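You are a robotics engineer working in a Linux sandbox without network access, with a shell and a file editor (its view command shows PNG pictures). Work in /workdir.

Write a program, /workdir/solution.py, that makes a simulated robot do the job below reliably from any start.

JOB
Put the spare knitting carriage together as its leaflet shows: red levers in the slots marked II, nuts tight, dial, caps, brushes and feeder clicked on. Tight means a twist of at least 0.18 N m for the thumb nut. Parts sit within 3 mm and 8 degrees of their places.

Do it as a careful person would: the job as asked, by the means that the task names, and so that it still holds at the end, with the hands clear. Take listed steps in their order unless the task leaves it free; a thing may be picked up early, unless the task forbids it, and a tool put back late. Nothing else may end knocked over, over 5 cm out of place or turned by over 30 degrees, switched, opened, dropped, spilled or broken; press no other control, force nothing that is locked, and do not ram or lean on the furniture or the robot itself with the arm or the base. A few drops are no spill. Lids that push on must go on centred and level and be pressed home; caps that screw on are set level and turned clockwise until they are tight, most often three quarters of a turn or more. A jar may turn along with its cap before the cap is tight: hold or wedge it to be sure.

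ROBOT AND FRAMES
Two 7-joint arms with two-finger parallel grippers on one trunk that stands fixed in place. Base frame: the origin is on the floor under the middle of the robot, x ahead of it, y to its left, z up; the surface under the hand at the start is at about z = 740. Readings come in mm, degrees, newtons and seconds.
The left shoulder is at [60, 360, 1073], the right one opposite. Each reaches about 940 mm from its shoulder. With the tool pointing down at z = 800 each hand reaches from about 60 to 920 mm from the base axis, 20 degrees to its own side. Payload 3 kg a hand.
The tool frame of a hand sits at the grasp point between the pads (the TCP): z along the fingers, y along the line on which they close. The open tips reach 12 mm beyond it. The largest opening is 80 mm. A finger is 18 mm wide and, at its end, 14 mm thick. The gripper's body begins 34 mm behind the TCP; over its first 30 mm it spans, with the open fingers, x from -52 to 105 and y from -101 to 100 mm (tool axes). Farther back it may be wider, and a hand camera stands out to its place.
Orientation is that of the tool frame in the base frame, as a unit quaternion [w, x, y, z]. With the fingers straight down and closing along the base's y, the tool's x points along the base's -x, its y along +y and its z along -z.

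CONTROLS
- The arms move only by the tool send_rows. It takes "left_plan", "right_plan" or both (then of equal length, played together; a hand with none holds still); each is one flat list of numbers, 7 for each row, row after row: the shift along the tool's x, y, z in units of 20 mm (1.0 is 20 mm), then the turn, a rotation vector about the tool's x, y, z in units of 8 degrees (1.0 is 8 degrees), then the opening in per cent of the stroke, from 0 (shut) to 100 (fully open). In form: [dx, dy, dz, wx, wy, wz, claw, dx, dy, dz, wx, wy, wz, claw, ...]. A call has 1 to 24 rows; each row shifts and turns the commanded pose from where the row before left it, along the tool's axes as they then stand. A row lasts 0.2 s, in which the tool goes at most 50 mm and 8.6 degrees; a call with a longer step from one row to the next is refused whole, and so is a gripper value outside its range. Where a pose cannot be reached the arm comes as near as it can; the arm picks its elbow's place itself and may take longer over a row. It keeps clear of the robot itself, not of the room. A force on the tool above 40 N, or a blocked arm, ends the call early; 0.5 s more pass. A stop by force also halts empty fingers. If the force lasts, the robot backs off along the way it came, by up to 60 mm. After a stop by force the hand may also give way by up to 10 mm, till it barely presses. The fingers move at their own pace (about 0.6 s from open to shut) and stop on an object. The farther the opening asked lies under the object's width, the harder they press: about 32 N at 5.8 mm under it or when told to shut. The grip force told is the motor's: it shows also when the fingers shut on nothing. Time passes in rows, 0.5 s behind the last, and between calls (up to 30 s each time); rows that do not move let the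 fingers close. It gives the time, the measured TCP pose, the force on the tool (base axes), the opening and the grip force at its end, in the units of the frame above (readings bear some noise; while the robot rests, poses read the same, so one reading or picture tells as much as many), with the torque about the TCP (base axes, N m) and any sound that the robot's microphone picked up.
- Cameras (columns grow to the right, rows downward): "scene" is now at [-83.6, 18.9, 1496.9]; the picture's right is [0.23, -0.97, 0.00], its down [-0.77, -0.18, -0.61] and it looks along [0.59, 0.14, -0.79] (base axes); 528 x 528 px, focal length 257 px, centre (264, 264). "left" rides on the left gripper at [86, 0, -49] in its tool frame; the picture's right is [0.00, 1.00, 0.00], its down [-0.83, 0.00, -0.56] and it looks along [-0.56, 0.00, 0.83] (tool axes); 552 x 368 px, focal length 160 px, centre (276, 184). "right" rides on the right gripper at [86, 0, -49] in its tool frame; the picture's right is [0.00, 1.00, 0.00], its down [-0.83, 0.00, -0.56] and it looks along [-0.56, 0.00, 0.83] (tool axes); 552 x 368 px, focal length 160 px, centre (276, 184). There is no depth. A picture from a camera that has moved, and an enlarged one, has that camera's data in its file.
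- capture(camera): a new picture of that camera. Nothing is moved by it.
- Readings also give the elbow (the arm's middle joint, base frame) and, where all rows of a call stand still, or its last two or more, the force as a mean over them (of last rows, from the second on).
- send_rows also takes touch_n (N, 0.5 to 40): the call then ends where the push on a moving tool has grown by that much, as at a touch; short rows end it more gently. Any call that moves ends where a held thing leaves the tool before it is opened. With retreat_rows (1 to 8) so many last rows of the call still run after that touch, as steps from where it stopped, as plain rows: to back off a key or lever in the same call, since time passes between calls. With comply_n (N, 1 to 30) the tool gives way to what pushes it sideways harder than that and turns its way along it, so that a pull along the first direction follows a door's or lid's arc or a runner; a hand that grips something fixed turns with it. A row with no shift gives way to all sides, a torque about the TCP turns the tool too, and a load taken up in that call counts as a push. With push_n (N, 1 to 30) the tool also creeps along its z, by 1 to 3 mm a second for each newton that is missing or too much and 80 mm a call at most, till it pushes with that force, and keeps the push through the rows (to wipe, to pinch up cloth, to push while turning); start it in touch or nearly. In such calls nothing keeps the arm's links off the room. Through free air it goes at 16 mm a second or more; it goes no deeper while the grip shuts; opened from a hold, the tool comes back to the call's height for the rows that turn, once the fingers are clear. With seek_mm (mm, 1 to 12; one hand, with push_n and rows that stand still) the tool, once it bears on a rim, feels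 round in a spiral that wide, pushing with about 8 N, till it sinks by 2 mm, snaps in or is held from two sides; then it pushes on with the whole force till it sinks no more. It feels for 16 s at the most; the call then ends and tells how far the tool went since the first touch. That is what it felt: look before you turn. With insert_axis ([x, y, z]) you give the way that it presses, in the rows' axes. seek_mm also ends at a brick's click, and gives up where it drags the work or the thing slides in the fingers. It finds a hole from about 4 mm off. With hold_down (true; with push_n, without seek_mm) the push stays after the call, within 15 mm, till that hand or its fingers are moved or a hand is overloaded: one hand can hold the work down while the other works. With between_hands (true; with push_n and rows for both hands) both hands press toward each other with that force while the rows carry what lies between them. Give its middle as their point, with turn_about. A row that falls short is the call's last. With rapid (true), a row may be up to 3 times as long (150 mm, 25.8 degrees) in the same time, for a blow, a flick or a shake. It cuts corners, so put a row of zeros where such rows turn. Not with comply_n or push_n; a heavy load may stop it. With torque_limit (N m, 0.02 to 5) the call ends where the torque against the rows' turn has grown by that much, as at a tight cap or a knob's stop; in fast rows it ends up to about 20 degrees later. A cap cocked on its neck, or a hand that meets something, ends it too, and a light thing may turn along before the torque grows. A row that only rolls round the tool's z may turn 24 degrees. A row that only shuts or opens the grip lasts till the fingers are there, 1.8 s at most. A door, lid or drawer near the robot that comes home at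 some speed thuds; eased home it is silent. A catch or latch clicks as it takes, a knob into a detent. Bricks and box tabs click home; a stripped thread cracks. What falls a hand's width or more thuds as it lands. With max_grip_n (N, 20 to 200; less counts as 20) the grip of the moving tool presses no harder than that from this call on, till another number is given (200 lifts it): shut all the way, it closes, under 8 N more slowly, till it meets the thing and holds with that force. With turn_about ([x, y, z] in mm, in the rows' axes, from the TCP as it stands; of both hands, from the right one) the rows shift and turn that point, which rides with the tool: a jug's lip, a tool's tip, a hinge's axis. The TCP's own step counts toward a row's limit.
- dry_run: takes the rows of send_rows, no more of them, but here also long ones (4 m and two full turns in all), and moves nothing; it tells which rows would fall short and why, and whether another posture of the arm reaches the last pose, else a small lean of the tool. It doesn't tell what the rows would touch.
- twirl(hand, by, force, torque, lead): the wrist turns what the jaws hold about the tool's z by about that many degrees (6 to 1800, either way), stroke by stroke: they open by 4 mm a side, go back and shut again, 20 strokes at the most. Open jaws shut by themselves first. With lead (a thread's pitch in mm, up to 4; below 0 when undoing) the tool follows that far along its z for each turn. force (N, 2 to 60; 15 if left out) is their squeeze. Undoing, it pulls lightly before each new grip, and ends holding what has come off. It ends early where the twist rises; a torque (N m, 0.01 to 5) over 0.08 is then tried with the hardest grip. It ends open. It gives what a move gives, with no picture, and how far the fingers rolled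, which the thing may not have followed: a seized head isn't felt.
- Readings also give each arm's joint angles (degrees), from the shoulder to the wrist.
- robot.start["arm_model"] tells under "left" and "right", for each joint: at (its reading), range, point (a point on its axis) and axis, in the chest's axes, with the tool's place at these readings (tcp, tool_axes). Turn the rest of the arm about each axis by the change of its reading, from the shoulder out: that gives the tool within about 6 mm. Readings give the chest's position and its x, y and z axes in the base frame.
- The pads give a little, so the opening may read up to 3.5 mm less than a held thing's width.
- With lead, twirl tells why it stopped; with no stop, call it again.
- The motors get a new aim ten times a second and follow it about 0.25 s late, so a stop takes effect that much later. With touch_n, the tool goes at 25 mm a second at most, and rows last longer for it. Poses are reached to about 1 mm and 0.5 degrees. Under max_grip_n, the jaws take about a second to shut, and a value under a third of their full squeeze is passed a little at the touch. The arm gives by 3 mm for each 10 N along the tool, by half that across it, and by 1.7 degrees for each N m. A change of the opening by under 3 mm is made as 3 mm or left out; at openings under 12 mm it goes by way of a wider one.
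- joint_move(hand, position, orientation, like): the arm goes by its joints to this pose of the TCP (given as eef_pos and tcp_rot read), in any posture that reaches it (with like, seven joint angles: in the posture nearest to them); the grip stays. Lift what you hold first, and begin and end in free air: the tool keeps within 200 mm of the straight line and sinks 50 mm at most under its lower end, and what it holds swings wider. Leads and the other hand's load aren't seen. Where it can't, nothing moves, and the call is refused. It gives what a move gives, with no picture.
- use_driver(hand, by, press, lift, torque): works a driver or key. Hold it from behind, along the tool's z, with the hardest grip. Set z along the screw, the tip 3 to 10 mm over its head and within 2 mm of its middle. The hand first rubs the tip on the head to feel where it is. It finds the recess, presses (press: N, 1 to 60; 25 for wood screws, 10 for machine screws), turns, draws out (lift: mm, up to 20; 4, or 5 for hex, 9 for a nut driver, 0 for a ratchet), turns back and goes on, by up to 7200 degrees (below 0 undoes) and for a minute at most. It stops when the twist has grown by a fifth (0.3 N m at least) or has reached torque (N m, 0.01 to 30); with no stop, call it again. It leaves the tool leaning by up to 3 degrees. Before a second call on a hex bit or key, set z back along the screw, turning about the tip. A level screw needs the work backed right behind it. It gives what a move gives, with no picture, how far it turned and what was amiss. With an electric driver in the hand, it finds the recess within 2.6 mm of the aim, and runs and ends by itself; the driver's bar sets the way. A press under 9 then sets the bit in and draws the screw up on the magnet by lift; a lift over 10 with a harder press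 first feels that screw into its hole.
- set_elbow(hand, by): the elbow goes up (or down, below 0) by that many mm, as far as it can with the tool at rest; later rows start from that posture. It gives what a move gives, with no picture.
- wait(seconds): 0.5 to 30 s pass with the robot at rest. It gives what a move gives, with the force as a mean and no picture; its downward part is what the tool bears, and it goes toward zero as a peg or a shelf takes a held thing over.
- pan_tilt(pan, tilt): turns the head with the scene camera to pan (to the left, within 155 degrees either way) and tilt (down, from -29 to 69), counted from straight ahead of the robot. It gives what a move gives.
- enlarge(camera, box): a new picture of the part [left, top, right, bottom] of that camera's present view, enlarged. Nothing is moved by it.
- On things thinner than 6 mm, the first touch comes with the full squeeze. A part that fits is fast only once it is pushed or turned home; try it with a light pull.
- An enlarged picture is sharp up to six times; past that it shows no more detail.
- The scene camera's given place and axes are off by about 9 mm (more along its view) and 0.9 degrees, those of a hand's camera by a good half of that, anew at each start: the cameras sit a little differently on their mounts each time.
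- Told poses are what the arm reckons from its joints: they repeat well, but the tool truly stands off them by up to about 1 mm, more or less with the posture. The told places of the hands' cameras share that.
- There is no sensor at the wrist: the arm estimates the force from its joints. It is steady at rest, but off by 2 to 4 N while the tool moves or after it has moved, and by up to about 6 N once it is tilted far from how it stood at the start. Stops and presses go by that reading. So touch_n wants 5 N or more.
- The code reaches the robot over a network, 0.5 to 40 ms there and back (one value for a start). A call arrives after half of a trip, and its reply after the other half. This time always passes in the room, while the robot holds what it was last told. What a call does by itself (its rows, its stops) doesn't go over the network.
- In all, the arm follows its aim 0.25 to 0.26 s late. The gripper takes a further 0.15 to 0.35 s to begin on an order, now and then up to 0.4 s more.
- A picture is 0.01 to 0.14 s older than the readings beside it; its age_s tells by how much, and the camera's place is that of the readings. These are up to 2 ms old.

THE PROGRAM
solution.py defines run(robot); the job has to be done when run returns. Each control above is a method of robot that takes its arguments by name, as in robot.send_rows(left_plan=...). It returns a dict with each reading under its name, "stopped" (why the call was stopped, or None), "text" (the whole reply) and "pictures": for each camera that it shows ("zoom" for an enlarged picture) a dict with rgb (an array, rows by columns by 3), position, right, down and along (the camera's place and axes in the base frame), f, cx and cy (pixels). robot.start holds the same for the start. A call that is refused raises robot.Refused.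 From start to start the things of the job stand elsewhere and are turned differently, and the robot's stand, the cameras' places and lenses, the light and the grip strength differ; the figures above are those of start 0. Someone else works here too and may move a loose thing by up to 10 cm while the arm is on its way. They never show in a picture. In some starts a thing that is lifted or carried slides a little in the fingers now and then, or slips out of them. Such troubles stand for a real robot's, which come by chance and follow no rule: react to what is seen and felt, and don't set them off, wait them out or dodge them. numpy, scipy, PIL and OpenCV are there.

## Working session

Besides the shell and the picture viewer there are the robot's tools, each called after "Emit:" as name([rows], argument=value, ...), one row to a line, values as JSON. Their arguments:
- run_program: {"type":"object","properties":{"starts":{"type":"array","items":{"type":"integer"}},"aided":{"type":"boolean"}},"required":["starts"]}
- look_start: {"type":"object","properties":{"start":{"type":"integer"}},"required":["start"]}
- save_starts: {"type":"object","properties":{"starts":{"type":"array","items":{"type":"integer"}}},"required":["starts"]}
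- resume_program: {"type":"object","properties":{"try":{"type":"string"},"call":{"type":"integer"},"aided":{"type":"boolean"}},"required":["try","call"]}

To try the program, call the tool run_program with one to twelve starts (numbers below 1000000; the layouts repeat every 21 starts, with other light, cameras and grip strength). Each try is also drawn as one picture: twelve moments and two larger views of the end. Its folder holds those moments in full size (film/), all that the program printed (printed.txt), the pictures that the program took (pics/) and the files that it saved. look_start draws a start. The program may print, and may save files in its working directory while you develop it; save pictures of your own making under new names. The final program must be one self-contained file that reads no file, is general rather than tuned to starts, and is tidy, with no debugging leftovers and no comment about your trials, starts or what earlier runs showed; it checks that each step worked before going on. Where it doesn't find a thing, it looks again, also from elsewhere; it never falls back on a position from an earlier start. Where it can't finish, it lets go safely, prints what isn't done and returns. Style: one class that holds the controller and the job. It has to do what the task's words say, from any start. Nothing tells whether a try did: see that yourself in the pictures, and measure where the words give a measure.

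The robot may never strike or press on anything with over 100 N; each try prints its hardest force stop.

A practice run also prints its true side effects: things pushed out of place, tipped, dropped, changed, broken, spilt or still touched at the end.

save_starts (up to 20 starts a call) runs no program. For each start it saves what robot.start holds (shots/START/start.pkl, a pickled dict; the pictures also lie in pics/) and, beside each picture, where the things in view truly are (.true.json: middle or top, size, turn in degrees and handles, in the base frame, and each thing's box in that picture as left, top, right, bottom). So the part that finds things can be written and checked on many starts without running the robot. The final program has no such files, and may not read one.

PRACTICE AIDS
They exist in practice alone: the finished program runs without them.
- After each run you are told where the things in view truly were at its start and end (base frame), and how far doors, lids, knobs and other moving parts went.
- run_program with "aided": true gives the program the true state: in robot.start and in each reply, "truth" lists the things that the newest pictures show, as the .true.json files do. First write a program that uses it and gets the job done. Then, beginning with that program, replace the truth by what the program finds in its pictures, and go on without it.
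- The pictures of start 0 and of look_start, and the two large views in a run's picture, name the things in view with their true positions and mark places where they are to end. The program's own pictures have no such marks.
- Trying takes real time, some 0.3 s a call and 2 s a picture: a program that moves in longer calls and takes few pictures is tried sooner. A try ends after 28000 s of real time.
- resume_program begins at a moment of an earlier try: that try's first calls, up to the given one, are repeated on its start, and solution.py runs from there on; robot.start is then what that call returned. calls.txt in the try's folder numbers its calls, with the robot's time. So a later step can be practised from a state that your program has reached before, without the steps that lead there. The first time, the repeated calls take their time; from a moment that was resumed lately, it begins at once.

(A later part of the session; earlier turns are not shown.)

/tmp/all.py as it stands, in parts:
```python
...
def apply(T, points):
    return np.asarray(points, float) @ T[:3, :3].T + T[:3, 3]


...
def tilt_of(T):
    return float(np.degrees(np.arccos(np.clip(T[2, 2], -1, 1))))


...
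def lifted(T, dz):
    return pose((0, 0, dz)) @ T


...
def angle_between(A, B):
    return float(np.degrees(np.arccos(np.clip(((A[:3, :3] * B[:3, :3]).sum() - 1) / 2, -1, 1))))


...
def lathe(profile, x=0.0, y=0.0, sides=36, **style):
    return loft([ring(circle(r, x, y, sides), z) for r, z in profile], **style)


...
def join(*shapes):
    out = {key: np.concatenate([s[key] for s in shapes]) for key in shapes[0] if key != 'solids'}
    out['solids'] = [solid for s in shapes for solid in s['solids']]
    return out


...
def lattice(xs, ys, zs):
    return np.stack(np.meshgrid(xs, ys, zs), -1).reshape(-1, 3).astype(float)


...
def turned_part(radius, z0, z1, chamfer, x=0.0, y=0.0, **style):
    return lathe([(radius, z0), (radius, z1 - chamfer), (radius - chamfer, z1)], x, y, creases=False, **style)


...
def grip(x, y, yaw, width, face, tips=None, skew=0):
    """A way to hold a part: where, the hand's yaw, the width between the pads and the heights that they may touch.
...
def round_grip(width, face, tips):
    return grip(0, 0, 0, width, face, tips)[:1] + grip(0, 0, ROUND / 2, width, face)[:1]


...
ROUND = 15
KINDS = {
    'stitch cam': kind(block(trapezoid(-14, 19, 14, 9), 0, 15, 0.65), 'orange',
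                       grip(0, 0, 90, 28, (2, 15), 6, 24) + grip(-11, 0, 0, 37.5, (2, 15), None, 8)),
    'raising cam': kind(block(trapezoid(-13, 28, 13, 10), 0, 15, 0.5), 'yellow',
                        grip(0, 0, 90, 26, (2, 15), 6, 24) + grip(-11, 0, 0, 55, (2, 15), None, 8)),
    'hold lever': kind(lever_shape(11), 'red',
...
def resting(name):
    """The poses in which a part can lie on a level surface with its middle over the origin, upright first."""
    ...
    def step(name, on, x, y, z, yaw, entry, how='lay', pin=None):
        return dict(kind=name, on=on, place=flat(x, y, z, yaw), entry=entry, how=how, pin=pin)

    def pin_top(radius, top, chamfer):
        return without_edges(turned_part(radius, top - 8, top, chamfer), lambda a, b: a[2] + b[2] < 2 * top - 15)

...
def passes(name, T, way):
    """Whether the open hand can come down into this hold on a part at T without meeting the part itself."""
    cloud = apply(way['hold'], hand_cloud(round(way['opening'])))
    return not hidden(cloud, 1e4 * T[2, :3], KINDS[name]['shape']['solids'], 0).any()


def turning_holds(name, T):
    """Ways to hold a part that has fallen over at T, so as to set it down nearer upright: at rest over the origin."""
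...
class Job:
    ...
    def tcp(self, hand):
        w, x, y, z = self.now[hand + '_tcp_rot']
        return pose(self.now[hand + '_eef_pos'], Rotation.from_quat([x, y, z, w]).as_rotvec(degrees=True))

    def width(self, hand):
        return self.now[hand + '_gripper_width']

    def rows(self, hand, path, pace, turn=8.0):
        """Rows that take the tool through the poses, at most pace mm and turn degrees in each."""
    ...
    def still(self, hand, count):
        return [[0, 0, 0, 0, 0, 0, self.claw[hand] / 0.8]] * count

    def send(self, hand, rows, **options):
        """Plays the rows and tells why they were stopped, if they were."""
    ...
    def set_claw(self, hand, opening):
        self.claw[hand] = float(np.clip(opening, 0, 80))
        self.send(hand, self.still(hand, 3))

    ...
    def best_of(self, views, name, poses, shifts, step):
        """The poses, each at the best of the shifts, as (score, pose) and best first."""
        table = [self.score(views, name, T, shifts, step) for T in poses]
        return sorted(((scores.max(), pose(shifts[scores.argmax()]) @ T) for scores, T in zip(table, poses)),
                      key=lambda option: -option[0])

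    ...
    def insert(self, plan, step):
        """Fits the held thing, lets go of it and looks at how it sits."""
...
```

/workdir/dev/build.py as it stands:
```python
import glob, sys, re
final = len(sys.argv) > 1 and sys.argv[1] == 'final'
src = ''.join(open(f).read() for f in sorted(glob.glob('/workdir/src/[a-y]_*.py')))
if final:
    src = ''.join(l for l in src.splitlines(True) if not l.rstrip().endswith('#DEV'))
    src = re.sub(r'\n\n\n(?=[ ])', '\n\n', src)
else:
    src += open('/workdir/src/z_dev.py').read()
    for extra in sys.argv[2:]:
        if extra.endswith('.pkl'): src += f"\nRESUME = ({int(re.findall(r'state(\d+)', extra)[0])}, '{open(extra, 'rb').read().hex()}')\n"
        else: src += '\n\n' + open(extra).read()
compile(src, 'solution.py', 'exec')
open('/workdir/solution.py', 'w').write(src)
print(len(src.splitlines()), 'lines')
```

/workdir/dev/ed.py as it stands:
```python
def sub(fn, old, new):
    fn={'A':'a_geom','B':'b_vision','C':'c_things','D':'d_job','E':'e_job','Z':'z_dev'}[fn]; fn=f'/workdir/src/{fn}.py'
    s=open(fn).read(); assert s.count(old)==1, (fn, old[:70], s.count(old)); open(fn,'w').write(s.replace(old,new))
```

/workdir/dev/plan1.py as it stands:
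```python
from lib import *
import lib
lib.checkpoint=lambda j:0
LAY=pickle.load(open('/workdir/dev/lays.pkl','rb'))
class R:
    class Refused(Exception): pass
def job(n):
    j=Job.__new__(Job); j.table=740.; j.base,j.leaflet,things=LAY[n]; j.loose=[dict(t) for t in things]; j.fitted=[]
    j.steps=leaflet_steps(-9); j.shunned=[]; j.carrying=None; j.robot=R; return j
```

View /tmp/m.png

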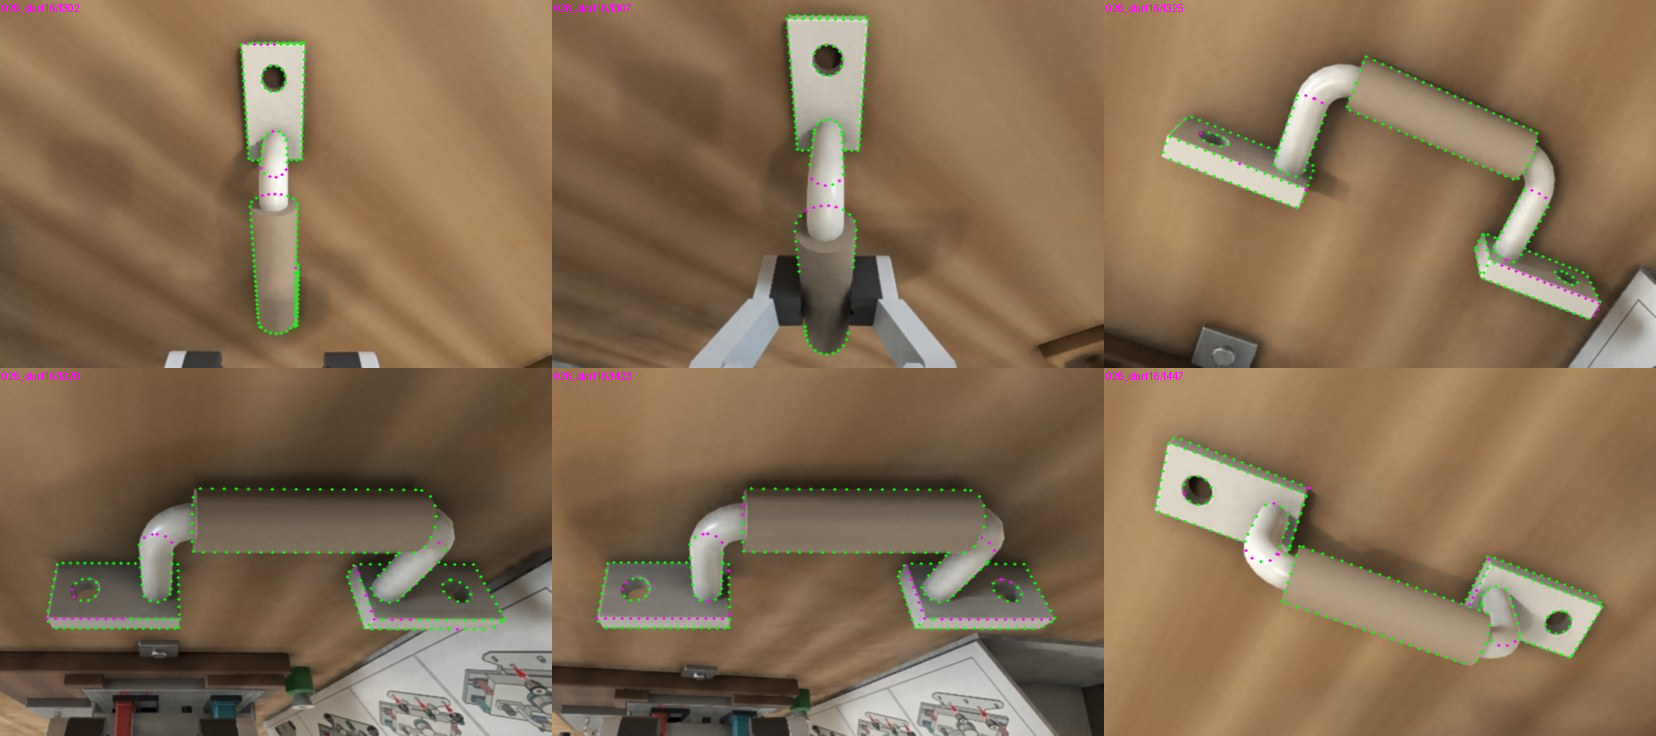

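```bash
cd /workdir/dev && cat > /tmp/e1.py <<'E'
from ed import sub
# B: pins
sub('C', "*[turned_part(2.9, 2, 12.5, 0.8, x, y) for x, y in ((-24, 81), (-26, 0), (-24, -81))])",
         "turned_part(4, 2, 11, 1.2, -26, 0), *[turned_part(3, 2, 11, 1.2, -24, y) for y in (81, -81)])")
sub('C', """grip(-26, 0, 0, 5.8, (3.2, 12), 3.2) + grip(-26, 0, 45, 5.8, (3.2, 12))
                         + grip(-26, 0, -45, 5.8, (3.2, 12))),""", """grip(-26, 0, 0, 8, (3.2, 11), 3.2) + grip(-26, 0, 45, 8, (3.2, 11))
                         + grip(-26, 0, -45, 8, (3.2, 11))),""")
sub('C', "post, stud, pin = pin_top(4, 9, 1), pin_top(3, 6.5, 1), pin_top(2.9, 10.5, 0.8)", "post, stud = pin_top(4, 9, 1), pin_top(3, 6.5, 1)")
sub('C', """step('feeder', 'sinker plate', -26, 0, 2, 0, 11, 'click', pin),
            *[step('brush', 'sinker plate', -24, y, 2, 0, 11, 'click', pin) for y in (81, -81)]]""",
"""step('feeder', 'sinker plate', -26, 0, 2, 0, 10, 'click', turned_part(4, 0, 9, 1.2)),
            *[step('brush', 'sinker plate', -24, y, 2, 0, 10, 'click', turned_part(3, 0, 9, 1.2)) for y in (81, -81)]]""")
# C: brush
sub('C', "join(lathe([(16, 1.3), (16, 4)], creases=False), turned_part(8, 4, 19, 1.25)), 'pale',\n                  round_grip(16, (6, 19), 6), ROUND)",
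         "join(lathe([(16.75, 0.6), (16.75, 3.7)], creases=False), turned_part(8, 3.7, 18.7, 1.5)), 'pale',\n                  round_grip(16, (6, 18), 6), ROUND)")
# D: handle
sub('C', "+ grip(0, 42, 0, 10.4, (10, 30), None, None), 180),", "+ grip(0, 42, 0, 10.4, (10, 30), None, None) + grip(0, 57, 0, 46, (0.5, 7), None, None), 180),")
# ring a little higher
sub('C', "round_grip(52, (1.5, 8), 1.8)", "round_grip(52, (1.5, 8), 2.2)")
# A
sub('D', """            score = (share + self.score(views, name, T)[0]) / 2 + 0.06 * (tilt_of(T) < 45)
""", """            sunk = max(0, self.table - 1.5 - apply(T, part['cloud'])[:, 2].min())
            score = (share + self.score(views, name, T)[0]) / 2 + 0.06 * (tilt_of(T) < 45) - 0.05 * sunk
""")
sub('D', """        for _, T in self.best_of(views, name, poses, lattice(*[4 * line] * 2, 5 * line * (len(views) > 1)), 5):
            if len(starts) < 1 + 3 * thorough and all(angle_between(T, other) > 30 for other in starts):
                starts.append(T)
""", """        for _, T in self.best_of(views, name, poses, lattice(*[4 * line] * 2, 5 * line * (len(views) > 1)), 5):
            first_upright = tilt_of(T) < 1 and all(tilt_of(other) > 1 for other in starts)
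            if first_upright or len(starts) < 1 + 3 * thorough and all(angle_between(T, other) > 30 for other in starts):
                starts.append(T)
""")
sub('D', """            found.append((self.score([view], name, T)[0], dict(kind=name, pose=T)))
""", """            sunk = max(0, self.table - apply(T, part['cloud'])[:, 2].min())
            found.append((self.score([view], name, T)[0], dict(kind=name, pose=lifted(T, sunk))))
""")
# E: take the pressure off before opening
sub('E', """        self.set_claw(hand, max(opening, self.width(hand) + 6))
        if tilt_of""", """        rows = self.rows(hand, [lifted(self.aim[hand], max(0, (self.tcp(hand) - self.aim[hand])[2, 3]))], 5)
        self.claw[hand] = min(80, max(opening, self.width(hand) + 6))
        self.send(hand, rows + self.still(hand, 4))
        if tilt_of""")
E
python3 /tmp/e1.py; cat > /tmp/t.py <<'E'
import sys; sys.path.insert(0,'/workdir/dev')
from lib import *
for name in KINDS:
    for T in resting(name)[1:]:
        hs=sorted([h for h in turning_holds(name,T) if passes(name,T,h)],key=cost_of)
        print(name, round(tilt_of(T)), 'up', T[2,:3], len(hs), [(round(h['cost']),h['width'],tuple(round(float(a)) for a in h['angles'])) for h in hs[::2][:4]])
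E
python3 /tmp/t.py
```

```text
stitch cam 180 up [ 0.  0. -1.] 30 [(29, 28, (-28, 48, -104, 33)), (29, 37.5, (-28, 48, -104, 33)), (29, 28, (48, -28, 104, 32)), (34, 28, (-22, 44, -114, 36))]
stitch cam 90 up [-0.34  0.94  0.  ] 0 []
stitch cam 90 up [-0.34 -0.94  0.  ] 0 []
stitch cam 90 up [1. 0. 0.] 0 []
stitch cam 90 up [-1.  0.  0.] 8 [(28, 37.5, (48, -28, 14, 52)), (33, 37.5, (44, -22, 24, 52)), (36, 37.5, (48, -12, 30, 52)), (37, 37.5, (30, -28, 32, 52))]
raising cam 180 up [ 0.  0. -1.] 30 [(29, 26, (-28, 48, -104, 33)), (29, 55, (-28, 48, -104, 33)), (29, 26, (48, -28, 104, 32)), (34, 26, (-22, 44, -114, 36))]
raising cam 90 up [1. 0. 0.] 0 []
raising cam 90 up [-1.  0.  0.] 8 [(28, 55, (48, -28, 14, 52)), (33, 55, (44, -22, 24, 52)), (36, 55, (48, -12, 30, 52)), (37, 55, (30, -28, 32, 52))]
hold lever 90 up [1. 0. 0.] 4 [(33, 12, (48, -28, 14, 10)), (38, 12, (44, -22, 24, 11))]
hold lever 90 up [-1.  0.  0.] 4 [(33, 12, (48, -28, 14, 10)), (38, 12, (44, -22, 24, 11))]
hold lever 140 up [ 0.    0.64 -0.77] 8 [(53, 11, (-28, 48, -64, 60)), (58, 11, (-22, 44, -74, 63)), (61, 11, (-12, 48, -80, 68)), (62, 11, (-28, 30, -82, 60))]
hold lever 92 up [ 0.   -1.   -0.04] 8 [(31, 11, (-28, 48, -16, 21)), (36, 11, (-22, 44, -26, 23)), (38, 11, (-12, 48, -32, 43)), (40, 11, (-28, 30, -34, 21))]
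hold lever 129 up [ 0.   -0.78 -0.62] 6 [(47, 11, (-28, 48, -53, 57)), (52, 11, (44, -22, 63, 56)), (56, 11, (-28, 30, -71, 57))]
slip lever 140 up [ 0.    0.64 -0.77] 8 [(53, 14, (-28, 48, -64, 60)), (58, 14, (-22, 44, -74, 63)), (61, 14, (-12, 48, -80, 68)), (62, 14, (-28, 30, -82, 60))]
slip lever 90 up [1. 0. 0.] 5 [(31, 12, (48, -28, 14, 16)), (36, 12, (-12, 48, -30, 52)), (39, 12, (30, -28, 32, 20))]
slip lever 90 up [-1.  0.  0.] 5 [(31, 12, (48, -28, 14, 16)), (36, 12, (-12, 48, -30, 52)), (39, 12, (30, -28, 32, 20))]
slip lever 92 up [ 0.   -1.   -0.04] 8 [(31, 14, (-28, 48, -16, 21)), (36, 14, (-22, 44, -26, 23)), (38, 14, (-12, 48, -32, 43)), (40, 14, (-28, 30, -34, 21))]
slip lever 129 up [ 0.   -0.78 -0.62] 6 [(47, 14, (-28, 48, -53, 57)), (52, 14, (44, -22, 63, 56)), (56, 14, (-28, 30, -71, 57))]
cover 168 up [ 0.21  0.   -0.98] 0 []
tripper 29 up [-0.48  0.    0.88] 8 [(21, 18, (30, -28, 0, 53)), (21, 18, (-28, 30, 0, 53)), (21, 18, (48, -28, 0, 51)), (21, 18, (-12, 48, 0, 51))]
tripper 90 up [-0.41 -0.91 -0.  ] 0 []
tripper 90 up [-0.41  0.91 -0.  ] 0 []
tripper 169 up [-0.18  0.   -0.98] 16 [(23, 18, (-28, 48, -93, 54)), (28, 18, (-22, 44, -103, 53)), (31, 18, (-12, 48, -109, 55)), (32, 18, (-28, 30, -111, 54))]
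tripper 90 up [1. 0. 0.] 8 [(29, 18, (-28, 48, -14, 39)), (33, 18, (-22, 44, -24, 52)), (36, 18, (-12, 48, -30, 56)), (38, 18, (-28, 30, -32, 40))]
ring 180 up [ 0.  0. -1.] 192 [(34, 52, (-28, 48, -104, 9)), (34, 52, (-28, 48, -104, 9)), (34, 52, (-28, 48, -104, 9)), (34, 52, (-28, 48, -104, 9))]
dial 180 up [ 0.  0. -1.] 192 [(28, 44, (-28, 48, -104, 41)), (28, 44, (-28, 48, -104, 41)), (28, 44, (-28, 48, -104, 41)), (28, 44, (-28, 48, -104, 41))]
handle 95 up [-1.    0.   -0.09] 8 [(31, 10.4, (-28, 48, -19, 60)), (36, 10.4, (-22, 44, -29, 59)), (40, 10.4, (-28, 30, -37, 60)), (40, 10.4, (30, -28, 37, 60))]
cap 180 up [ 0.  0. -1.] 192 [(29, 18, (48, -28, 104, 32)), (29, 18, (48, -28, 104, 32)), (29, 18, (48, -28, 104, 32)), (29, 18, (48, -28, 104, 32))]
cap 90 up [0.71 0.71 0.  ] 8 [(29, 18, (-28, 48, -14, 35)), (33, 18, (-22, 44, -24, 49)), (36, 18, (-12, 48, -30, 53)), (38, 18, (-28, 30, -32, 39))]
cap 135 up [-0.64 -0.3  -0.71] 16 [(51, 18, (-28, 48, -59, 50)), (51, 18, (-28, 48, -59, 36)), (56, 18, (-22, 44, -69, 47)), (56, 18, (44, -22, 69, 34))]
sinker plate 178 up [ 0.04  0.   -1.  ] 0 []
nut 180 up [ 0.  0. -1.] 192 [(28, 26, (48, -28, 104, 44)), (28, 26, (48, -28, 104, 44)), (28, 26, (48, -28, 104, 44)), (28, 26, (48, -28, 104, 44))]
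nut 54 up [-0.34  0.74  0.58] 8 [(21, 26, (-12, 48, 0, 57)), (21, 26, (48, -12, 0, 54)), (21, 26, (30, -28, 0, 51)), (21, 26, (-28, 48, 0, 49))]
nut 90 up [-0.09  1.   -0.  ] 8 [(28, 26, (-28, 48, -14, 48)), (33, 26, (-22, 44, -24, 57)), (36, 26, (-12, 48, -30, 56)), (37, 26, (-28, 30, -32, 48))]
feeder 90 up [-0.26 -0.97 -0.  ] 8 [(28, 20, (-28, 48, -14, 48)), (33, 20, (-22, 44, -24, 57)), (36, 20, (-12, 48, -30, 56)), (37, 20, (-28, 30, -32, 48))]
feeder 180 up [ 0.  0. -1.] 192 [(28, 20, (48, -28, 104, 59)), (28, 20, (48, -28, 104, 59)), (28, 20, (48, -28, 104, 59)), (28, 20, (48, -28, 104, 59))]
brush 180 up [ 0.  0. -1.] 0 []
brush 120 up [-0.71  0.5  -0.5 ] 0 []Traceback (most recent call last):
  File "/tmp/e1.py", line 1, in <module>
    from ed import sub
ModuleNotFoundError: No module named 'ed'
```

```bash
cd /workdir/dev && PYTHONPATH=/workdir/dev python3 /tmp/e1.py; python3 /tmp/t.py | grep "handle\|brush"
```

```text
handle 95 up [-1.    0.   -0.09] 24 [(31, 10.4, (-28, 48, -19, 60)), (32, 46, (-28, 48, -19, 21)), (33, 46, (48, -28, 19, 19)), (36, 10.4, (-22, 44, -29, 59))]
brush 180 up [ 0.  0. -1.] 0 []
brush 123 up [ 0.76 -0.36 -0.54] 0 []
```

```bash
cd /workdir/dev && export PYTHONPATH=/workdir/dev && python3 - <<'E'
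from ed import sub
sub('C', """                            cost=20 + 0.5 * abs(left - 90 * np.sign(left) * (abs(lean) > 150)) + 60 / depth.max()))""",
"""                            cost=18 + 0.5 * abs(left - 90 * np.sign(left) * (abs(lean) > 150)) + 60 / depth.max()
                            + 50 / way['width']))""")
E
cat plan2.py | head -50; time python3 plan2.py 2>&1 | tail -30 | cut -c1-200
```

```text
from plan1 import *
def sim(n):
    j=job(n); msg=[]; t0=time.time()
    def carry_out(plan,step=None):
        t=plan['thing']
        if plan['fetching'] or plan['cost']>12: msg.append(f"{len(j.fitted)}:{'F' if plan['fetching'] else 'D'} {t['kind']} {plan['hand'][0]}{plan['cost']:.0f}"+(str(tuple(map(int,plan['angles']))).replace(' ','') if any(plan['angles']) else ''))
        t['pose']=plan['goal']; t['in the way']=False
        if not plan['fetching']:
            t.update(step=step,down=True,tight=True); j.loose=without(j.loose,t); j.fitted.append(t)
            if step['how']=='screw': t['pose']=lifted(t['pose'],-6)
    j.carry_out=carry_out; j.search=lambda t:t.update(astray=False)
    try: j.mark_the_rear(); j.assemble()
    except Trouble as e: msg.append('FAIL '+str(e))
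    return f"{n} ({time.time()-t0:.0f}s) "+', '.join(msg)
lib.note=lambda *a:0
if __name__=='__main__':
    from multiprocessing import Pool
    for r in Pool(2).imap(sim,[int(a) for a in sys.argv[1:]] or range(20)): print(r,flush=True)
Traceback (most recent call last):
  File "/workdir/dev/plan2.py", line 1, in <module>
    from plan1 import *
  File "/workdir/dev/plan1.py", line 1, in <module>
    from lib import *
  File "/workdir/dev/lib.py", line 2, in <module>
    import numpy as np, cv2
ModuleNotFoundError: No module named 'cv2'
real	0m0.125s
user	0m0.170s
sys	0m0.023s
```

```bash
cd /workdir/dev && time python3 plan2.py 2>&1 | tail -30 | cut -c1-200; cd .. && python3 dev/build.py dev
```

```text
0 (12s) 19:F brush r47(-28,-14,0)
1 (13s) 6:F slip lever r52(-28,0,-32), 8:F tripper r23, 11:D handle l16(-8,0,0), 16:F nut r16, 19:D brush r14(-8,0,0)
2 (14s) 3:F hold lever l29(28,0,8), 4:F hold lever r34(37,0,8), 8:D tripper r23(-16,0,0), 11:F handle l35(-28,21,0), 13:F cap l28(0,0,0,9,0)
3 (11s) 8:D tripper r22(16,0,0), 10:F dial r29(-28,0,0), 11:F handle l30(-15,-21,0)
4 (13s) 0:F nut l25, 3:F hold lever r21(-15,0,0), 4:F hold lever l28(0,0,0,14,0), 5:F slip lever r16, 10:F dial r37(-28,-7,0), 11:F handle l26(0,21,0)
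5 (11s) 0:F nut l17, 1:F stitch cam l31(0,7,0), 2:D raising cam l14, 16:F nut r21(-15,0,0)
6 (9s) 8:D tripper l23(16,0,0), 11:F handle l25(0,21,0), 17:F feeder r57(37,0,0,7,0)
7 (8s) 1:F stitch cam r38(-28,-7,0), 2:D raising cam l14, 6:D slip lever r23(-16,0,0), 8:D tripper r19(8,0,0), 11:F handle l23(0,14,0)
8 (9s) 2:D raising cam l12, 3:F hold lever r16, 11:F handle l23(0,14,0)
9 (11s) 1:D stitch cam l16(-8,0,0), 6:F slip lever r38(28,0,24), 11:F handle l33(28,14,0)
10 (10s) 4:D hold lever r24(-16,0,0), 5:D slip lever r17(-8,0,0), 6:F slip lever r67(-28,-14,-32), 19:D brush r23(-16,0,0)
11 (7s) 2:F raising cam l44(-15,0,0,6,-5), 2:D raising cam l13, 8:F tripper r17, 8:D tripper l20(16,0,0), 16:F nut r25(-28,0,0), 18:D brush r19(-16,0,0), 19:D brush r23(-16,0,0)
12 (9s) 0:F brush l17, 2:D raising cam l13, 9:F ring r40(-28,0,0)
13 (9s) 1:D stitch cam l15(8,0,0), 2:D raising cam l22, 4:F hold lever r25(-28,0,0), 9:F ring r20, 10:F dial r24(-28,0,0), 11:F handle l28(0,21,0), 13:D cap l21(16,0,0), 16:F nut r16
14 (9s) 2:D raising cam l12, 8:F tripper r16, 11:F handle l37(-15,-28,0), 12:F cap r16, 19:D brush r16(-16,0,0)
15 (10s) 3:F hold lever r17, 8:D tripper r17(-8,0,0), 10:F dial r34(44,0,0), 17:F feeder r81(50,0,0,6,0), 19:D brush r17(-8,0,0)
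16 (11s) 4:F hold lever r43(44,0,-8), 8:F tripper l27(0,0,-8), 11:F handle l36(-15,-35,0), 13:D cap r17(-16,0,0), 16:F nut r24(-28,0,0), 18:D brush r22(-16,0,0)
17 (12s) 6:D slip lever r15(-8,0,0), 11:D handle l21(-16,0,0), 12:F cap r25(-28,0,0), 13:F cap r25(-28,0,0), 17:F feeder r26(0,0,0,11,0)
18 (10s) 0:F nut l17, 0:F stitch cam r27(0,-7,0), 1:F stitch cam r34(-28,0,8), 2:D raising cam l12, 8:D tripper r22(-16,0,0), 11:D handle l20(-16,0,0)
19 (8s) 2:F raising cam r17, 3:F hold lever r16, 8:F tripper r16, 11:F handle l39(-28,0,-8), 16:F nut r28(-28,0,0), 17:D feeder r21(-16,0,0)
2053 lines
real	1m44.282s
user	3m22.963s
sys	0m3.028s
```

Emit:
run_program(starts=[4,5,7,8,9,11,12,13,17,18])

```text
start 4: the program ran to its end; ended at 1408 s after 712 calls; force stops 0; side effects: none; picture: runs/027_start4/film.png
truly, at the start (base frame, mm): raising cam middle [419.0, 127.0, 747.0], turned -114.0 degrees; stitch cam middle [748.0, -204.0, 747.0], turned 124.0 degrees; stitch cam middle [497.0, -133.0, 747.0], turned 25.0 degrees; loose hold lever middle [758.0, 119.0, 756.0], turned 117.0 degrees; loose slip lever middle [687.0, -182.0, 756.0], turned -99.0 degrees; loose hold lever middle [856.0, -244.0, 756.0], turned 35.0 degrees; loose slip lever middle [811.0, -313.0, 756.0], turned -110.0 degrees; carriage cover middle [687.0, 481.0, 759.0], turned -107.0 degrees; dial ring middle [483.0, -20.0, 744.0], turned -144.0 degrees; loose carriage handle middle [877.0, 497.0, 766.0], turned -107.0 degrees; counter tripper middle [608.0, -63.0, 749.0], turned -165.0 degrees; sinker plate middle [368.0, 350.0, 749.0], turned 90.0 degrees; numbered dial middle [887.0, -117.0, 748.0], turned -11.0 degrees; handle cap middle [583.0, -12.0, 748.0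], turned 37.0 degrees; handle cap middle [486.0, 62.0, 748.0], turned -45.0 degrees; thumb nut middle [755.0, 195.0, 750.0], turned 139.0 degrees
truly, at the end (base frame, mm): raising cam middle [693.0, 150.0, 769.0], turned -90.0 degrees; stitch cam middle [633.0, 114.0, 769.0], turned -90.0 degrees; stitch cam middle [633.0, 186.0, 769.0], turned -90.0 degrees; loose hold lever middle [630.0, 62.0, 778.0], turned -90.0 degrees; loose slip lever middle [699.0, 62.0, 778.0], turned -90.0 degrees; loose hold lever middle [630.0, 238.0, 778.0], turned 90.0 degrees; loose slip lever middle [699.0, 238.0, 778.0], turned 90.0 degrees; carriage cover middle [663.0, 149.0, 781.0], turned -90.0 degrees; dial ring middle [639.0, 149.0, 790.0], turned -70.0 degrees; loose carriage handle middle [675.0, 149.0, 812.0], turned -90.0 degrees; counter tripper middle [716.0, 150.0, 795.0], turned -90.0 degrees; sinker plate middle [555.0, 151.0, 769.0], turned -90.0 degrees; numbered dial middle [639.0, 150.0, 803.0], turned 49.0 degrees; handle cap middle [675.0, 218.0, 802.0], turned 52.0 degrees; handle cap middle [675.0, 82.0, 802.0], turned -44.0 degrees; thumb nut middle [568.0, 107.0, 774.0], turned 159.0 degrees
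The carriage is put together.

start 5: the program did not end by itself; ended at 70 s after 42 calls; force stops 0; side effects: none; picture: runs/027_start5/film.png
truly, at the start (base frame, mm): raising cam middle [575.0, -184.0, 747.0], turned 102.0 degrees; stitch cam middle [665.0, -207.0, 747.0], turned 13.0 degrees; stitch cam middle [725.0, -29.0, 747.0], turned -179.0 degrees; loose hold lever middle [483.0, -27.0, 756.0], turned -143.0 degrees; loose slip lever middle [627.0, -309.0, 756.0], turned 76.0 degrees; loose hold lever middle [842.0, -152.0, 756.0], turned -162.0 degrees; loose slip lever middle [626.0, -124.0, 756.0], turned 104.0 degrees; carriage cover middle [564.0, 545.0, 759.0], turned -105.0 degrees; dial ring middle [332.0, 45.0, 744.0], turned -71.0 degrees; loose carriage handle middle [748.0, 481.0, 766.0], turned -104.0 degrees; counter tripper middle [475.0, 123.0, 749.0], turned -122.0 degrees; sinker plate middle [345.0, 272.0, 747.0], turned 40.0 degrees; numbered dial middle [490.0, -99.0, 748.0], turned -157.0 degrees; handle cap middle [694.0, -90.0, 748.0], turned -174.0 degrees; handle cap middle [581.0, -275.0, 748.0], turned -136.0 degrees; thumb nut middle [754.0, 73.0, 750.0], turned 61.0 degrees
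truly, at the end (base frame, mm): raising cam middle [575.0, -184.0, 747.0], turned 102.0 degrees; stitch cam middle [665.0, -207.0, 747.0], turned 13.0 degrees; stitch cam middle [725.0, -29.0, 747.0], turned -179.0 degrees; loose hold lever middle [483.0, -27.0, 756.0], turned -143.0 degrees; loose slip lever middle [627.0, -309.0, 756.0], turned 76.0 degrees; loose hold lever middle [842.0, -152.0, 756.0], turned -162.0 degrees; loose slip lever middle [626.0, -124.0, 756.0], turned 104.0 degrees; carriage cover middle [564.0, 545.0, 759.0], turned -105.0 degrees; dial ring middle [332.0, 45.0, 744.0], turned -71.0 degrees; loose carriage handle middle [748.0, 481.0, 766.0], turned -104.0 degrees; counter tripper middle [475.0, 123.0, 749.0], turned -122.0 degrees; sinker plate middle [345.0, 272.0, 747.0], turned 40.0 degrees; numbered dial middle [490.0, -99.0, 748.0], turned -157.0 degrees; handle cap middle [694.0, -90.0, 748.0], turned -174.0 degrees; handle cap middle [581.0, -275.0, 748.0], turned -136.0 degrees; thumb nut middle [754.0, 73.0, 750.0], turned 61.0 degrees

start 7: the program ran to its end; ended at 12092 s after 3290 calls; force stops 0; side effects: none; picture: runs/027_start7/film.png
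truly, at the start (base frame, mm): raising cam middle [482.0, 220.0, 747.0], turned 146.0 degrees; stitch cam middle [402.0, -131.0, 747.0], turned -81.0 degrees; stitch cam middle [881.0, -91.0, 747.0], turned -125.0 degrees; loose hold lever middle [378.0, 56.0, 756.0], turned 25.0 degrees; loose slip lever middle [891.0, -191.0, 756.0], turned -131.0 degrees; loose hold lever middle [499.0, 5.0, 756.0], turned 25.0 degrees; loose slip lever middle [733.0, -65.0, 756.0], turned 74.0 degrees; carriage cover middle [615.0, 491.0, 759.0], turned -95.0 degrees; dial ring middle [603.0, -243.0, 744.0], turned -27.0 degrees; loose carriage handle middle [863.0, 521.0, 766.0], turned 82.0 degrees; counter tripper middle [741.0, -271.0, 749.0], turned 177.0 degrees; sinker plate middle [394.0, 459.0, 758.0], turned 76.0 degrees; numbered dial middle [699.0, -350.0, 748.0], turned -39.0 degrees; handle cap middle [384.0, -226.0, 748.0], turned 129.0 degrees; handle cap middle [448.0, 113.0, 748.0], turned 124.0 degrees; thumb nut middle [400.0, -41.0, 750.0], turned -18.0 degrees
truly, at the end (base frame, mm): raising cam middle [482.0, 220.0, 747.0], turned 146.0 degrees; stitch cam middle [595.0, 182.0, 776.0], turned -83.0 degrees; stitch cam middle [621.0, -81.0, 747.0], turned -125.0 degrees; loose hold lever middle [378.0, 56.0, 756.0], turned 25.0 degrees; loose slip lever middle [891.0, -191.0, 756.0], turned -131.0 degrees; loose hold lever middle [499.0, 5.0, 756.0], turned 25.0 degrees; loose slip lever middle [733.0, -65.0, 756.0], turned 74.0 degrees; carriage cover middle [615.0, 491.0, 759.0], turned -95.0 degrees; dial ring middle [603.0, -243.0, 744.0], turned -27.0 degrees; loose carriage handle middle [863.0, 521.0, 766.0], turned 82.0 degrees; counter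 tripper middle [741.0, -271.0, 749.0], turned 177.0 degrees; sinker plate middle [394.0, 459.0, 758.0], turned 76.0 degrees; numbered dial middle [699.0, -350.0, 748.0], turned -39.0 degrees; handle cap middle [384.0, -226.0, 748.0], turned 129.0 degrees; thumb nut middle [400.0, -41.0, 750.0], turned -18.0 degrees; brush wheel middle [796.0, -151.0, 749.0], turned -64.0 degrees
 59  162s DROPPED the stitch cam slipped out of the fingers [632.00 187.70 810.00]
1129 4145s DROPPED the stitch cam slipped out of the fingers [630.50 -79.90 780.00]
2105 7837s DROPPED the stitch cam slipped out of the fingers [670.40 -81.10 780.60]
2897 10683s DROPPED the stitch cam slipped out of the fingers [625.50 -80.40 778.30]
3286 12084s DROPPED the stitch cam slipped out of the fingers [646.00 -80.50 781.70]
Not done: find the stitch cam, fit a stitch cam, fit a stitch cam, fit a raising cam, fit a hold lever, fit a hold lever, fit a slip lever, fit a slip lever, fit a cover, fit a tripper, fit a ring, fit a dial, fit a handle, fit a cap, fit a cap, fit a sinker plate, fit a nut, run a nut down, fit a nut, run a nut down, tighten a nut, tighten a nut, fit a feeder, fit a brush, fit a brush.

start 8: the program ran to its end; ended at 1431 s after 698 calls; force stops 1, the hardest at 40 N; side effects: none; picture: runs/027_start8/film.png
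truly, at the start (base frame, mm): raising cam middle [563.0, -108.0, 747.0], turned 53.0 degrees; stitch cam middle [580.0, -42.0, 747.0], turned 12.0 degrees; stitch cam middle [460.0, -85.0, 747.0], turned -164.0 degrees; loose hold lever middle [486.0, -351.0, 756.0], turned -82.0 degrees; loose slip lever middle [766.0, 168.0, 756.0], turned 87.0 degrees; loose hold lever middle [770.0, -196.0, 756.0], turned -111.0 degrees; loose slip lever middle [743.0, -355.0, 756.0], turned 120.0 degrees; carriage cover middle [621.0, 432.0, 759.0], turned -70.0 degrees; dial ring middle [490.0, -174.0, 744.0], turned 1.0 degrees; loose carriage handle middle [863.0, 492.0, 766.0], turned 90.0 degrees; counter tripper middle [691.0, -34.0, 749.0], turned 2.0 degrees; sinker plate middle [386.0, 339.0, 755.0], turned 29.0 degrees; numbered dial middle [665.0, -333.0, 748.0], turned 128.0 degrees; handle cap middle [712.0, -198.0, 748.0], turned -84.0 degrees; handle cap middle [645.0, -98.0, 748.0], turned -109.0 degrees; thumb nut middle [772.0, -284.0, 750.0], turned 32.0 degrees
truly, at the end (base frame, mm): raising cam middle [692.0, 150.0, 769.0], turned -90.0 degrees; stitch cam middle [632.0, 114.0, 769.0], turned -90.0 degrees; stitch cam middle [632.0, 186.0, 769.0], turned -90.0 degrees; loose hold lever middle [629.0, 62.0, 778.0], turned -90.0 degrees; loose slip lever middle [699.0, 237.0, 778.0], turned 90.0 degrees; loose hold lever middle [629.0, 237.0, 778.0], turned 90.0 degrees; loose slip lever middle [699.0, 62.0, 778.0], turned -90.0 degrees; carriage cover middle [663.0, 149.0, 781.0], turned -90.0 degrees; dial ring middle [638.0, 150.0, 790.0], turned 76.0 degrees; loose carriage handle middle [674.0, 150.0, 812.0], turned 90.0 degrees; counter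 tripper middle [716.0, 150.0, 795.0], turned -90.0 degrees; sinker plate middle [556.0, 150.0, 769.0], turned -90.0 degrees; numbered dial middle [639.0, 150.0, 803.0], turned 99.0 degrees; handle cap middle [675.0, 82.0, 802.0], turned -69.0 degrees; handle cap middle [675.0, 218.0, 802.0], turned -95.0 degrees; thumb nut middle [568.0, 193.0, 774.0], turned 106.0 degrees
 78  189s TROUBLE fit a stitch cam - the fingers did not close well on the stitch cam
The carriage is put together.

start 9: the program ran to its end; ended at 1440 s after 704 calls; force stops 0; side effects: none; picture: runs/027_start9/film.png
truly, at the start (base frame, mm): raising cam middle [625.0, 6.0, 747.0], turned 17.0 degrees; stitch cam middle [762.0, -64.0, 747.0], turned -3.0 degrees; stitch cam middle [467.0, -1.0, 747.0], turned 36.0 degrees; loose hold lever middle [469.0, 247.0, 756.0], turned 30.0 degrees; loose slip lever middle [860.0, -58.0, 756.0], turned -85.0 degrees; loose hold lever middle [334.0, 40.0, 756.0], turned -57.0 degrees; loose slip lever middle [620.0, -66.0, 756.0], turned 137.0 degrees; carriage cover middle [665.0, 611.0, 759.0], turned 78.0 degrees; dial ring middle [519.0, -178.0, 744.0], turned -178.0 degrees; loose carriage handle middle [889.0, 590.0, 766.0], turned -116.0 degrees; counter tripper middle [438.0, -122.0, 749.0], turned 151.0 degrees; sinker plate middle [347.0, 428.0, 747.0], turned 166.0 degrees; numbered dial middle [334.0, -49.0, 748.0], turned -60.0 degrees; handle cap middle [483.0, 117.0, 748.0], turned 122.0 degrees; handle cap middle [501.0, 54.0, 748.0], turned -10.0 degrees; thumb nut middle [753.0, 327.0, 750.0], turned 80.0 degrees
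truly, at the end (base frame, mm): raising cam middle [693.0, 249.0, 769.0], turned -90.0 degrees; stitch cam middle [633.0, 213.0, 769.0], turned -90.0 degrees; stitch cam middle [632.0, 285.0, 769.0], turned -90.0 degrees; loose hold lever middle [630.0, 337.0, 778.0], turned 90.0 degrees; loose slip lever middle [699.0, 161.0, 778.0], turned -90.0 degrees; loose hold lever middle [630.0, 161.0, 778.0], turned -90.0 degrees; loose slip lever middle [698.0, 337.0, 778.0], turned 90.0 degrees; carriage cover middle [662.0, 249.0, 781.0], turned -90.0 degrees; dial ring middle [638.0, 249.0, 790.0], turned -106.0 degrees; loose carriage handle middle [675.0, 249.0, 812.0], turned 90.0 degrees; counter tripper middle [715.0, 249.0, 795.0], turned -90.0 degrees; sinker plate middle [555.0, 250.0, 769.0], turned -90.0 degrees; numbered dial middle [638.0, 249.0, 803.0], turned 29.0 degrees; handle cap middle [674.0, 317.0, 802.0], turned 137.0 degrees; handle cap middle [674.0, 181.0, 802.0], turned 6.0 degrees; thumb nut middle [567.0, 206.0, 774.0], turned 7.0 degrees
The carriage is put together.

start 11: the program ran to its end; ended at 1581 s after 771 calls; force stops 0; side effects: none; picture: runs/027_start11/film.png
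truly, at the start (base frame, mm): raising cam middle [648.0, -23.0, 747.0], turned 123.0 degrees; stitch cam middle [604.0, -302.0, 747.0], turned -161.0 degrees; stitch cam middle [453.0, -110.0, 747.0], turned 176.0 degrees; loose hold lever middle [593.0, -247.0, 756.0], turned -18.0 degrees; loose slip lever middle [508.0, 25.0, 756.0], turned -93.0 degrees; loose hold lever middle [729.0, -64.0, 756.0], turned -158.0 degrees; loose slip lever middle [688.0, -173.0, 756.0], turned -49.0 degrees; carriage cover middle [665.0, 463.0, 759.0], turned -86.0 degrees; dial ring middle [458.0, 135.0, 744.0], turned -130.0 degrees; loose carriage handle middle [819.0, 439.0, 766.0], turned 83.0 degrees; counter tripper middle [804.0, -266.0, 749.0], turned 13.0 degrees; sinker plate middle [459.0, 383.0, 747.0], turned -59.0 degrees; numbered dial middle [729.0, -241.0, 748.0], turned 49.0 degrees; handle cap middle [645.0, -85.0, 748.0], turned -77.0 degrees; handle cap middle [545.0, 83.0, 748.0], turned -130.0 degrees; thumb nut middle [386.0, -36.0, 750.0], turned 135.0 degrees
truly, at the end (base frame, mm): raising cam middle [743.0, 149.0, 769.0], turned -90.0 degrees; stitch cam middle [683.0, 113.0, 769.0], turned -90.0 degrees; stitch cam middle [682.0, 186.0, 769.0], turned -90.0 degrees; loose hold lever middle [680.0, 62.0, 778.0], turned -90.0 degrees; loose slip lever middle [749.0, 237.0, 778.0], turned 90.0 degrees; loose hold lever middle [679.0, 237.0, 778.0], turned 90.0 degrees; loose slip lever middle [749.0, 62.0, 778.0], turned -90.0 degrees; carriage cover middle [713.0, 149.0, 781.0], turned -90.0 degrees; dial ring middle [689.0, 149.0, 790.0], turned -66.0 degrees; loose carriage handle middle [724.0, 149.0, 812.0], turned 90.0 degrees; counter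 tripper middle [765.0, 149.0, 795.0], turned -90.0 degrees; sinker plate middle [605.0, 150.0, 769.0], turned -90.0 degrees; numbered dial middle [689.0, 149.0, 803.0], turned 20.0 degrees; handle cap middle [724.0, 217.0, 802.0], turned -60.0 degrees; handle cap middle [725.0, 81.0, 802.0], turned -157.0 degrees; thumb nut middle [618.0, 106.0, 774.0], turned 157.0 degrees
 85  207s DROPPED the stitch cam slipped out of the fingers [688.20 113.00 798.20]
238  528s TROUBLE fit a slip lever - the slip lever sits badly in the fingers
The carriage is put together.

start 12: the program ran to its end; ended at 1442 s after 725 calls; force stops 0; side effects: none; picture: runs/027_start12/film.png
truly, at the start (base frame, mm): raising cam middle [354.0, 160.0, 747.0], turned 64.0 degrees; stitch cam middle [487.0, -46.0, 747.0], turned -45.0 degrees; stitch cam middle [627.0, -142.0, 747.0], turned -56.0 degrees; loose hold lever middle [486.0, 53.0, 756.0], turned 87.0 degrees; loose slip lever middle [553.0, -104.0, 756.0], turned -46.0 degrees; loose hold lever middle [515.0, -281.0, 756.0], turned -157.0 degrees; loose slip lever middle [298.0, -19.0, 756.0], turned 33.0 degrees; carriage cover middle [627.0, 448.0, 759.0], turned -82.0 degrees; dial ring middle [905.0, -152.0, 744.0], turned -131.0 degrees; loose carriage handle middle [856.0, 479.0, 766.0], turned 4.0 degrees; counter tripper middle [511.0, -224.0, 749.0], turned -115.0 degrees; sinker plate middle [405.0, 384.0, 758.0], turned -25.0 degrees; numbered dial middle [754.0, -275.0, 748.0], turned -172.0 degrees; handle cap middle [800.0, -151.0, 748.0], turned -54.0 degrees; handle cap middle [448.0, -114.0, 748.0], turned -83.0 degrees; thumb nut middle [736.0, -50.0, 750.0], turned 134.0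 degrees
truly, at the end (base frame, mm): stitch cam middle [632.0, 115.0, 769.0], turned -90.0 degrees; stitch cam middle [632.0, 187.0, 769.0], turned -90.0 degrees; loose hold lever middle [629.0, 238.0, 778.0], turned 90.0 degrees; loose slip lever middle [698.0, 63.0, 778.0], turned -90.0 degrees; loose hold lever middle [629.0, 63.0, 778.0], turned -90.0 degrees; carriage cover middle [662.0, 151.0, 781.0], turned -90.0 degrees; dial ring middle [638.0, 151.0, 790.0], turned -97.0 degrees; loose carriage handle middle [674.0, 151.0, 812.0], turned -90.0 degrees; counter tripper middle [714.0, 152.0, 795.0], turned -90.0 degrees; sinker plate middle [555.0, 151.0, 769.0], turned -89.0 degrees; numbered dial middle [639.0, 150.0, 803.0], turned 145.0 degrees; handle cap middle [674.0, 82.0, 802.0], turned -38.0 degrees; thumb nut middle [568.0, 194.0, 774.0], turned -176.0 degrees; brush wheel middle [545.0, 70.0, 774.0], turned -9.0 degrees; thumb nut middle [568.0, 108.0, 774.0], turned -179.0 degrees; brush wheel middle [543.0, 232.0, 774.0], turned 37.0 degrees
The carriage is put together.

start 13: the program ran to its end; ended at 1566 s after 775 calls; force stops 0; side effects: none; picture: runs/027_start13/film.png
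truly, at the start (base frame, mm): raising cam middle [767.0, 6.0, 747.0], turned -105.0 degrees; stitch cam middle [749.0, -68.0, 747.0], turned -167.0 degrees; stitch cam middle [531.0, 57.0, 747.0], turned -62.0 degrees; loose hold lever middle [687.0, 42.0, 756.0], turned -144.0 degrees; loose slip lever middle [646.0, -139.0, 756.0], turned -156.0 degrees; loose hold lever middle [825.0, -13.0, 756.0], turned -40.0 degrees; loose slip lever middle [362.0, 108.0, 756.0], turned 51.0 degrees; carriage cover middle [717.0, 632.0, 759.0], turned 105.0 degrees; dial ring middle [830.0, -195.0, 744.0], turned -101.0 degrees; loose carriage handle middle [873.0, 592.0, 766.0], turned 91.0 degrees; counter tripper middle [417.0, -70.0, 749.0], turned -173.0 degrees; sinker plate middle [427.0, 359.0, 747.0], turned -100.0 degrees; numbered dial middle [859.0, -118.0, 748.0], turned 102.0 degrees; handle cap middle [657.0, 120.0, 748.0], turned 60.0 degrees; handle cap middle [683.0, -197.0, 748.0], turned -112.0 degrees; thumb nut middle [717.0, -119.0, 750.0], turned -167.0 degrees
truly, at the end (base frame, mm): raising cam middle [693.0, 299.0, 769.0], turned -90.0 degrees; stitch cam middle [633.0, 263.0, 769.0], turned -90.0 degrees; stitch cam middle [633.0, 336.0, 769.0], turned -90.0 degrees; loose hold lever middle [630.0, 387.0, 778.0], turned 90.0 degrees; loose slip lever middle [699.0, 211.0, 778.0], turned -90.0 degrees; loose hold lever middle [630.0, 211.0, 778.0], turned -90.0 degrees; loose slip lever middle [699.0, 387.0, 778.0], turned 90.0 degrees; carriage cover middle [663.0, 299.0, 781.0], turned -90.0 degrees; dial ring middle [639.0, 299.0, 790.0], turned -41.0 degrees; loose carriage handle middle [674.0, 299.0, 812.0], turned 90.0 degrees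; counter tripper middle [715.0, 299.0, 795.0], turned -90.0 degrees; sinker plate middle [556.0, 299.0, 769.0], turned -90.0 degrees; numbered dial middle [639.0, 300.0, 803.0], turned 162.0 degrees; handle cap middle [675.0, 367.0, 802.0], turned 61.0 degrees; handle cap middle [675.0, 231.0, 802.0], turned 24.0 degrees; thumb nut middle [568.0, 343.0, 774.0], turned -159.0 degrees
151  327s DROPPED the hold lever slipped out of the fingers [629.70 197.20 822.20]
716 1453s DROPPED the brush slipped out of the fingers [570.70 71.90 781.80]
The carriage is put together.

start 17: the program ran to its end; ended at 1398 s after 678 calls; force stops 0; side effects: none; picture: runs/027_start17/film.png
truly, at the start (base frame, mm): raising cam middle [471.0, 320.0, 747.0], turned -127.0 degrees; stitch cam middle [351.0, 44.0, 747.0], turned 67.0 degrees; stitch cam middle [435.0, 73.0, 747.0], turned -1.0 degrees; loose hold lever middle [530.0, 50.0, 756.0], turned 90.0 degrees; loose slip lever middle [782.0, -165.0, 756.0], turned -3.0 degrees; loose hold lever middle [470.0, 170.0, 756.0], turned 17.0 degrees; loose slip lever middle [586.0, -239.0, 756.0], turned -120.0 degrees; carriage cover middle [623.0, 537.0, 759.0], turned 95.0 degrees; dial ring middle [628.0, 23.0, 744.0], turned 96.0 degrees; loose carriage handle middle [863.0, 625.0, 766.0], turned -155.0 degrees; counter tripper middle [531.0, -27.0, 749.0], turned -140.0 degrees; sinker plate middle [386.0, 429.0, 749.0], turned -169.0 degrees; numbered dial middle [733.0, 68.0, 748.0], turned 0.0 degrees; handle cap middle [880.0, -139.0, 748.0], turned 58.0 degrees; handle cap middle [856.0, -64.0, 748.0], turned -105.0 degrees; thumb nut middle [455.0, 246.0, 750.0], turned 83.0 degrees
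truly, at the end (base frame, mm): raising cam middle [692.0, 250.0, 769.0], turned -90.0 degrees; stitch cam middle [632.0, 287.0, 769.0], turned -90.0 degrees; loose hold lever middle [629.0, 163.0, 778.0], turned -90.0 degrees; loose slip lever middle [698.0, 162.0, 778.0], turned -90.0 degrees; loose hold lever middle [629.0, 339.0, 778.0], turned 90.0 degrees; loose slip lever middle [698.0, 338.0, 778.0], turned 90.0 degrees; carriage cover middle [661.0, 251.0, 781.0], turned -90.0 degrees; dial ring middle [638.0, 251.0, 790.0], turned 157.0 degrees; loose carriage handle middle [673.0, 251.0, 812.0], turned 90.0 degrees; counter tripper middle [714.0, 251.0, 795.0], turned -90.0 degrees; sinker plate middle [555.0, 251.0, 769.0], turned -90.0 degrees; numbered dial middle [638.0, 250.0, 803.0], turned 24.0 degrees; handle cap middle [674.0, 318.0, 802.0], turned 78.0 degrees; handle cap middle [674.0, 182.0, 802.0], turned -96.0 degrees; thumb nut middle [567.0, 207.0, 774.0], turned 77.0 degrees; brush wheel middle [544.0, 170.0, 774.0], turned 98.0 degrees
The carriage is put together.

start 18: the program did not end by itself; ended at 40 s after 24 calls; force stops 0; side effects: none; picture: runs/027_start18/film.png
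truly, at the start (base frame, mm): raising cam middle [589.0, -99.0, 747.0], turned 135.0 degrees; stitch cam middle [870.0, -116.0, 747.0], turned -63.0 degrees; stitch cam middle [844.0, -190.0, 747.0], turned 97.0 degrees; loose hold lever middle [455.0, 180.0, 756.0], turned 91.0 degrees; loose slip lever middle [502.0, 220.0, 756.0], turned -117.0 degrees; loose hold lever middle [365.0, -210.0, 756.0], turned -66.0 degrees; loose slip lever middle [520.0, -252.0, 756.0], turned 9.0 degrees; carriage cover middle [679.0, 468.0, 759.0], turned -89.0 degrees; dial ring middle [487.0, -155.0, 744.0], turned -131.0 degrees; loose carriage handle middle [889.0, 500.0, 766.0], turned -159.0 degrees; counter tripper middle [490.0, -338.0, 749.0], turned -71.0 degrees; sinker plate middle [413.0, 360.0, 747.0], turned -122.0 degrees; numbered dial middle [595.0, -269.0, 748.0], turned 110.0 degrees; handle cap middle [441.0, 50.0, 748.0], turned 175.0 degrees; handle cap middle [322.0, 53.0, 748.0], turned 66.0 degrees; thumb nut middle [758.0, 109.0, 750.0], turned -107.0 degrees
truly, at the end (base frame, mm): raising cam middle [589.0, -99.0, 747.0], turned 135.0 degrees; stitch cam middle [870.0, -116.0, 747.0], turned -63.0 degrees; stitch cam middle [844.0, -190.0, 747.0], turned 97.0 degrees; loose hold lever middle [455.0, 180.0, 756.0], turned 91.0 degrees; loose slip lever middle [502.0, 220.0, 756.0], turned -117.0 degrees; loose hold lever middle [365.0, -210.0, 756.0], turned -66.0 degrees; loose slip lever middle [520.0, -252.0, 756.0], turned 9.0 degrees; carriage cover middle [679.0, 468.0, 759.0], turned -89.0 degrees; dial ring middle [487.0, -155.0, 744.0], turned -131.0 degrees; loose carriage handle middle [889.0, 500.0, 766.0], turned -159.0 degrees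; counter tripper middle [490.0, -338.0, 749.0], turned -71.0 degrees; sinker plate middle [413.0, 360.0, 747.0], turned -122.0 degrees; numbered dial middle [595.0, -269.0, 748.0], turned 110.0 degrees; handle cap middle [441.0, 50.0, 748.0], turned 175.0 degrees; handle cap middle [322.0, 53.0, 748.0], turned 66.0 degrees; thumb nut middle [758.0, 109.0, 750.0], turned -107.0 degrees
```

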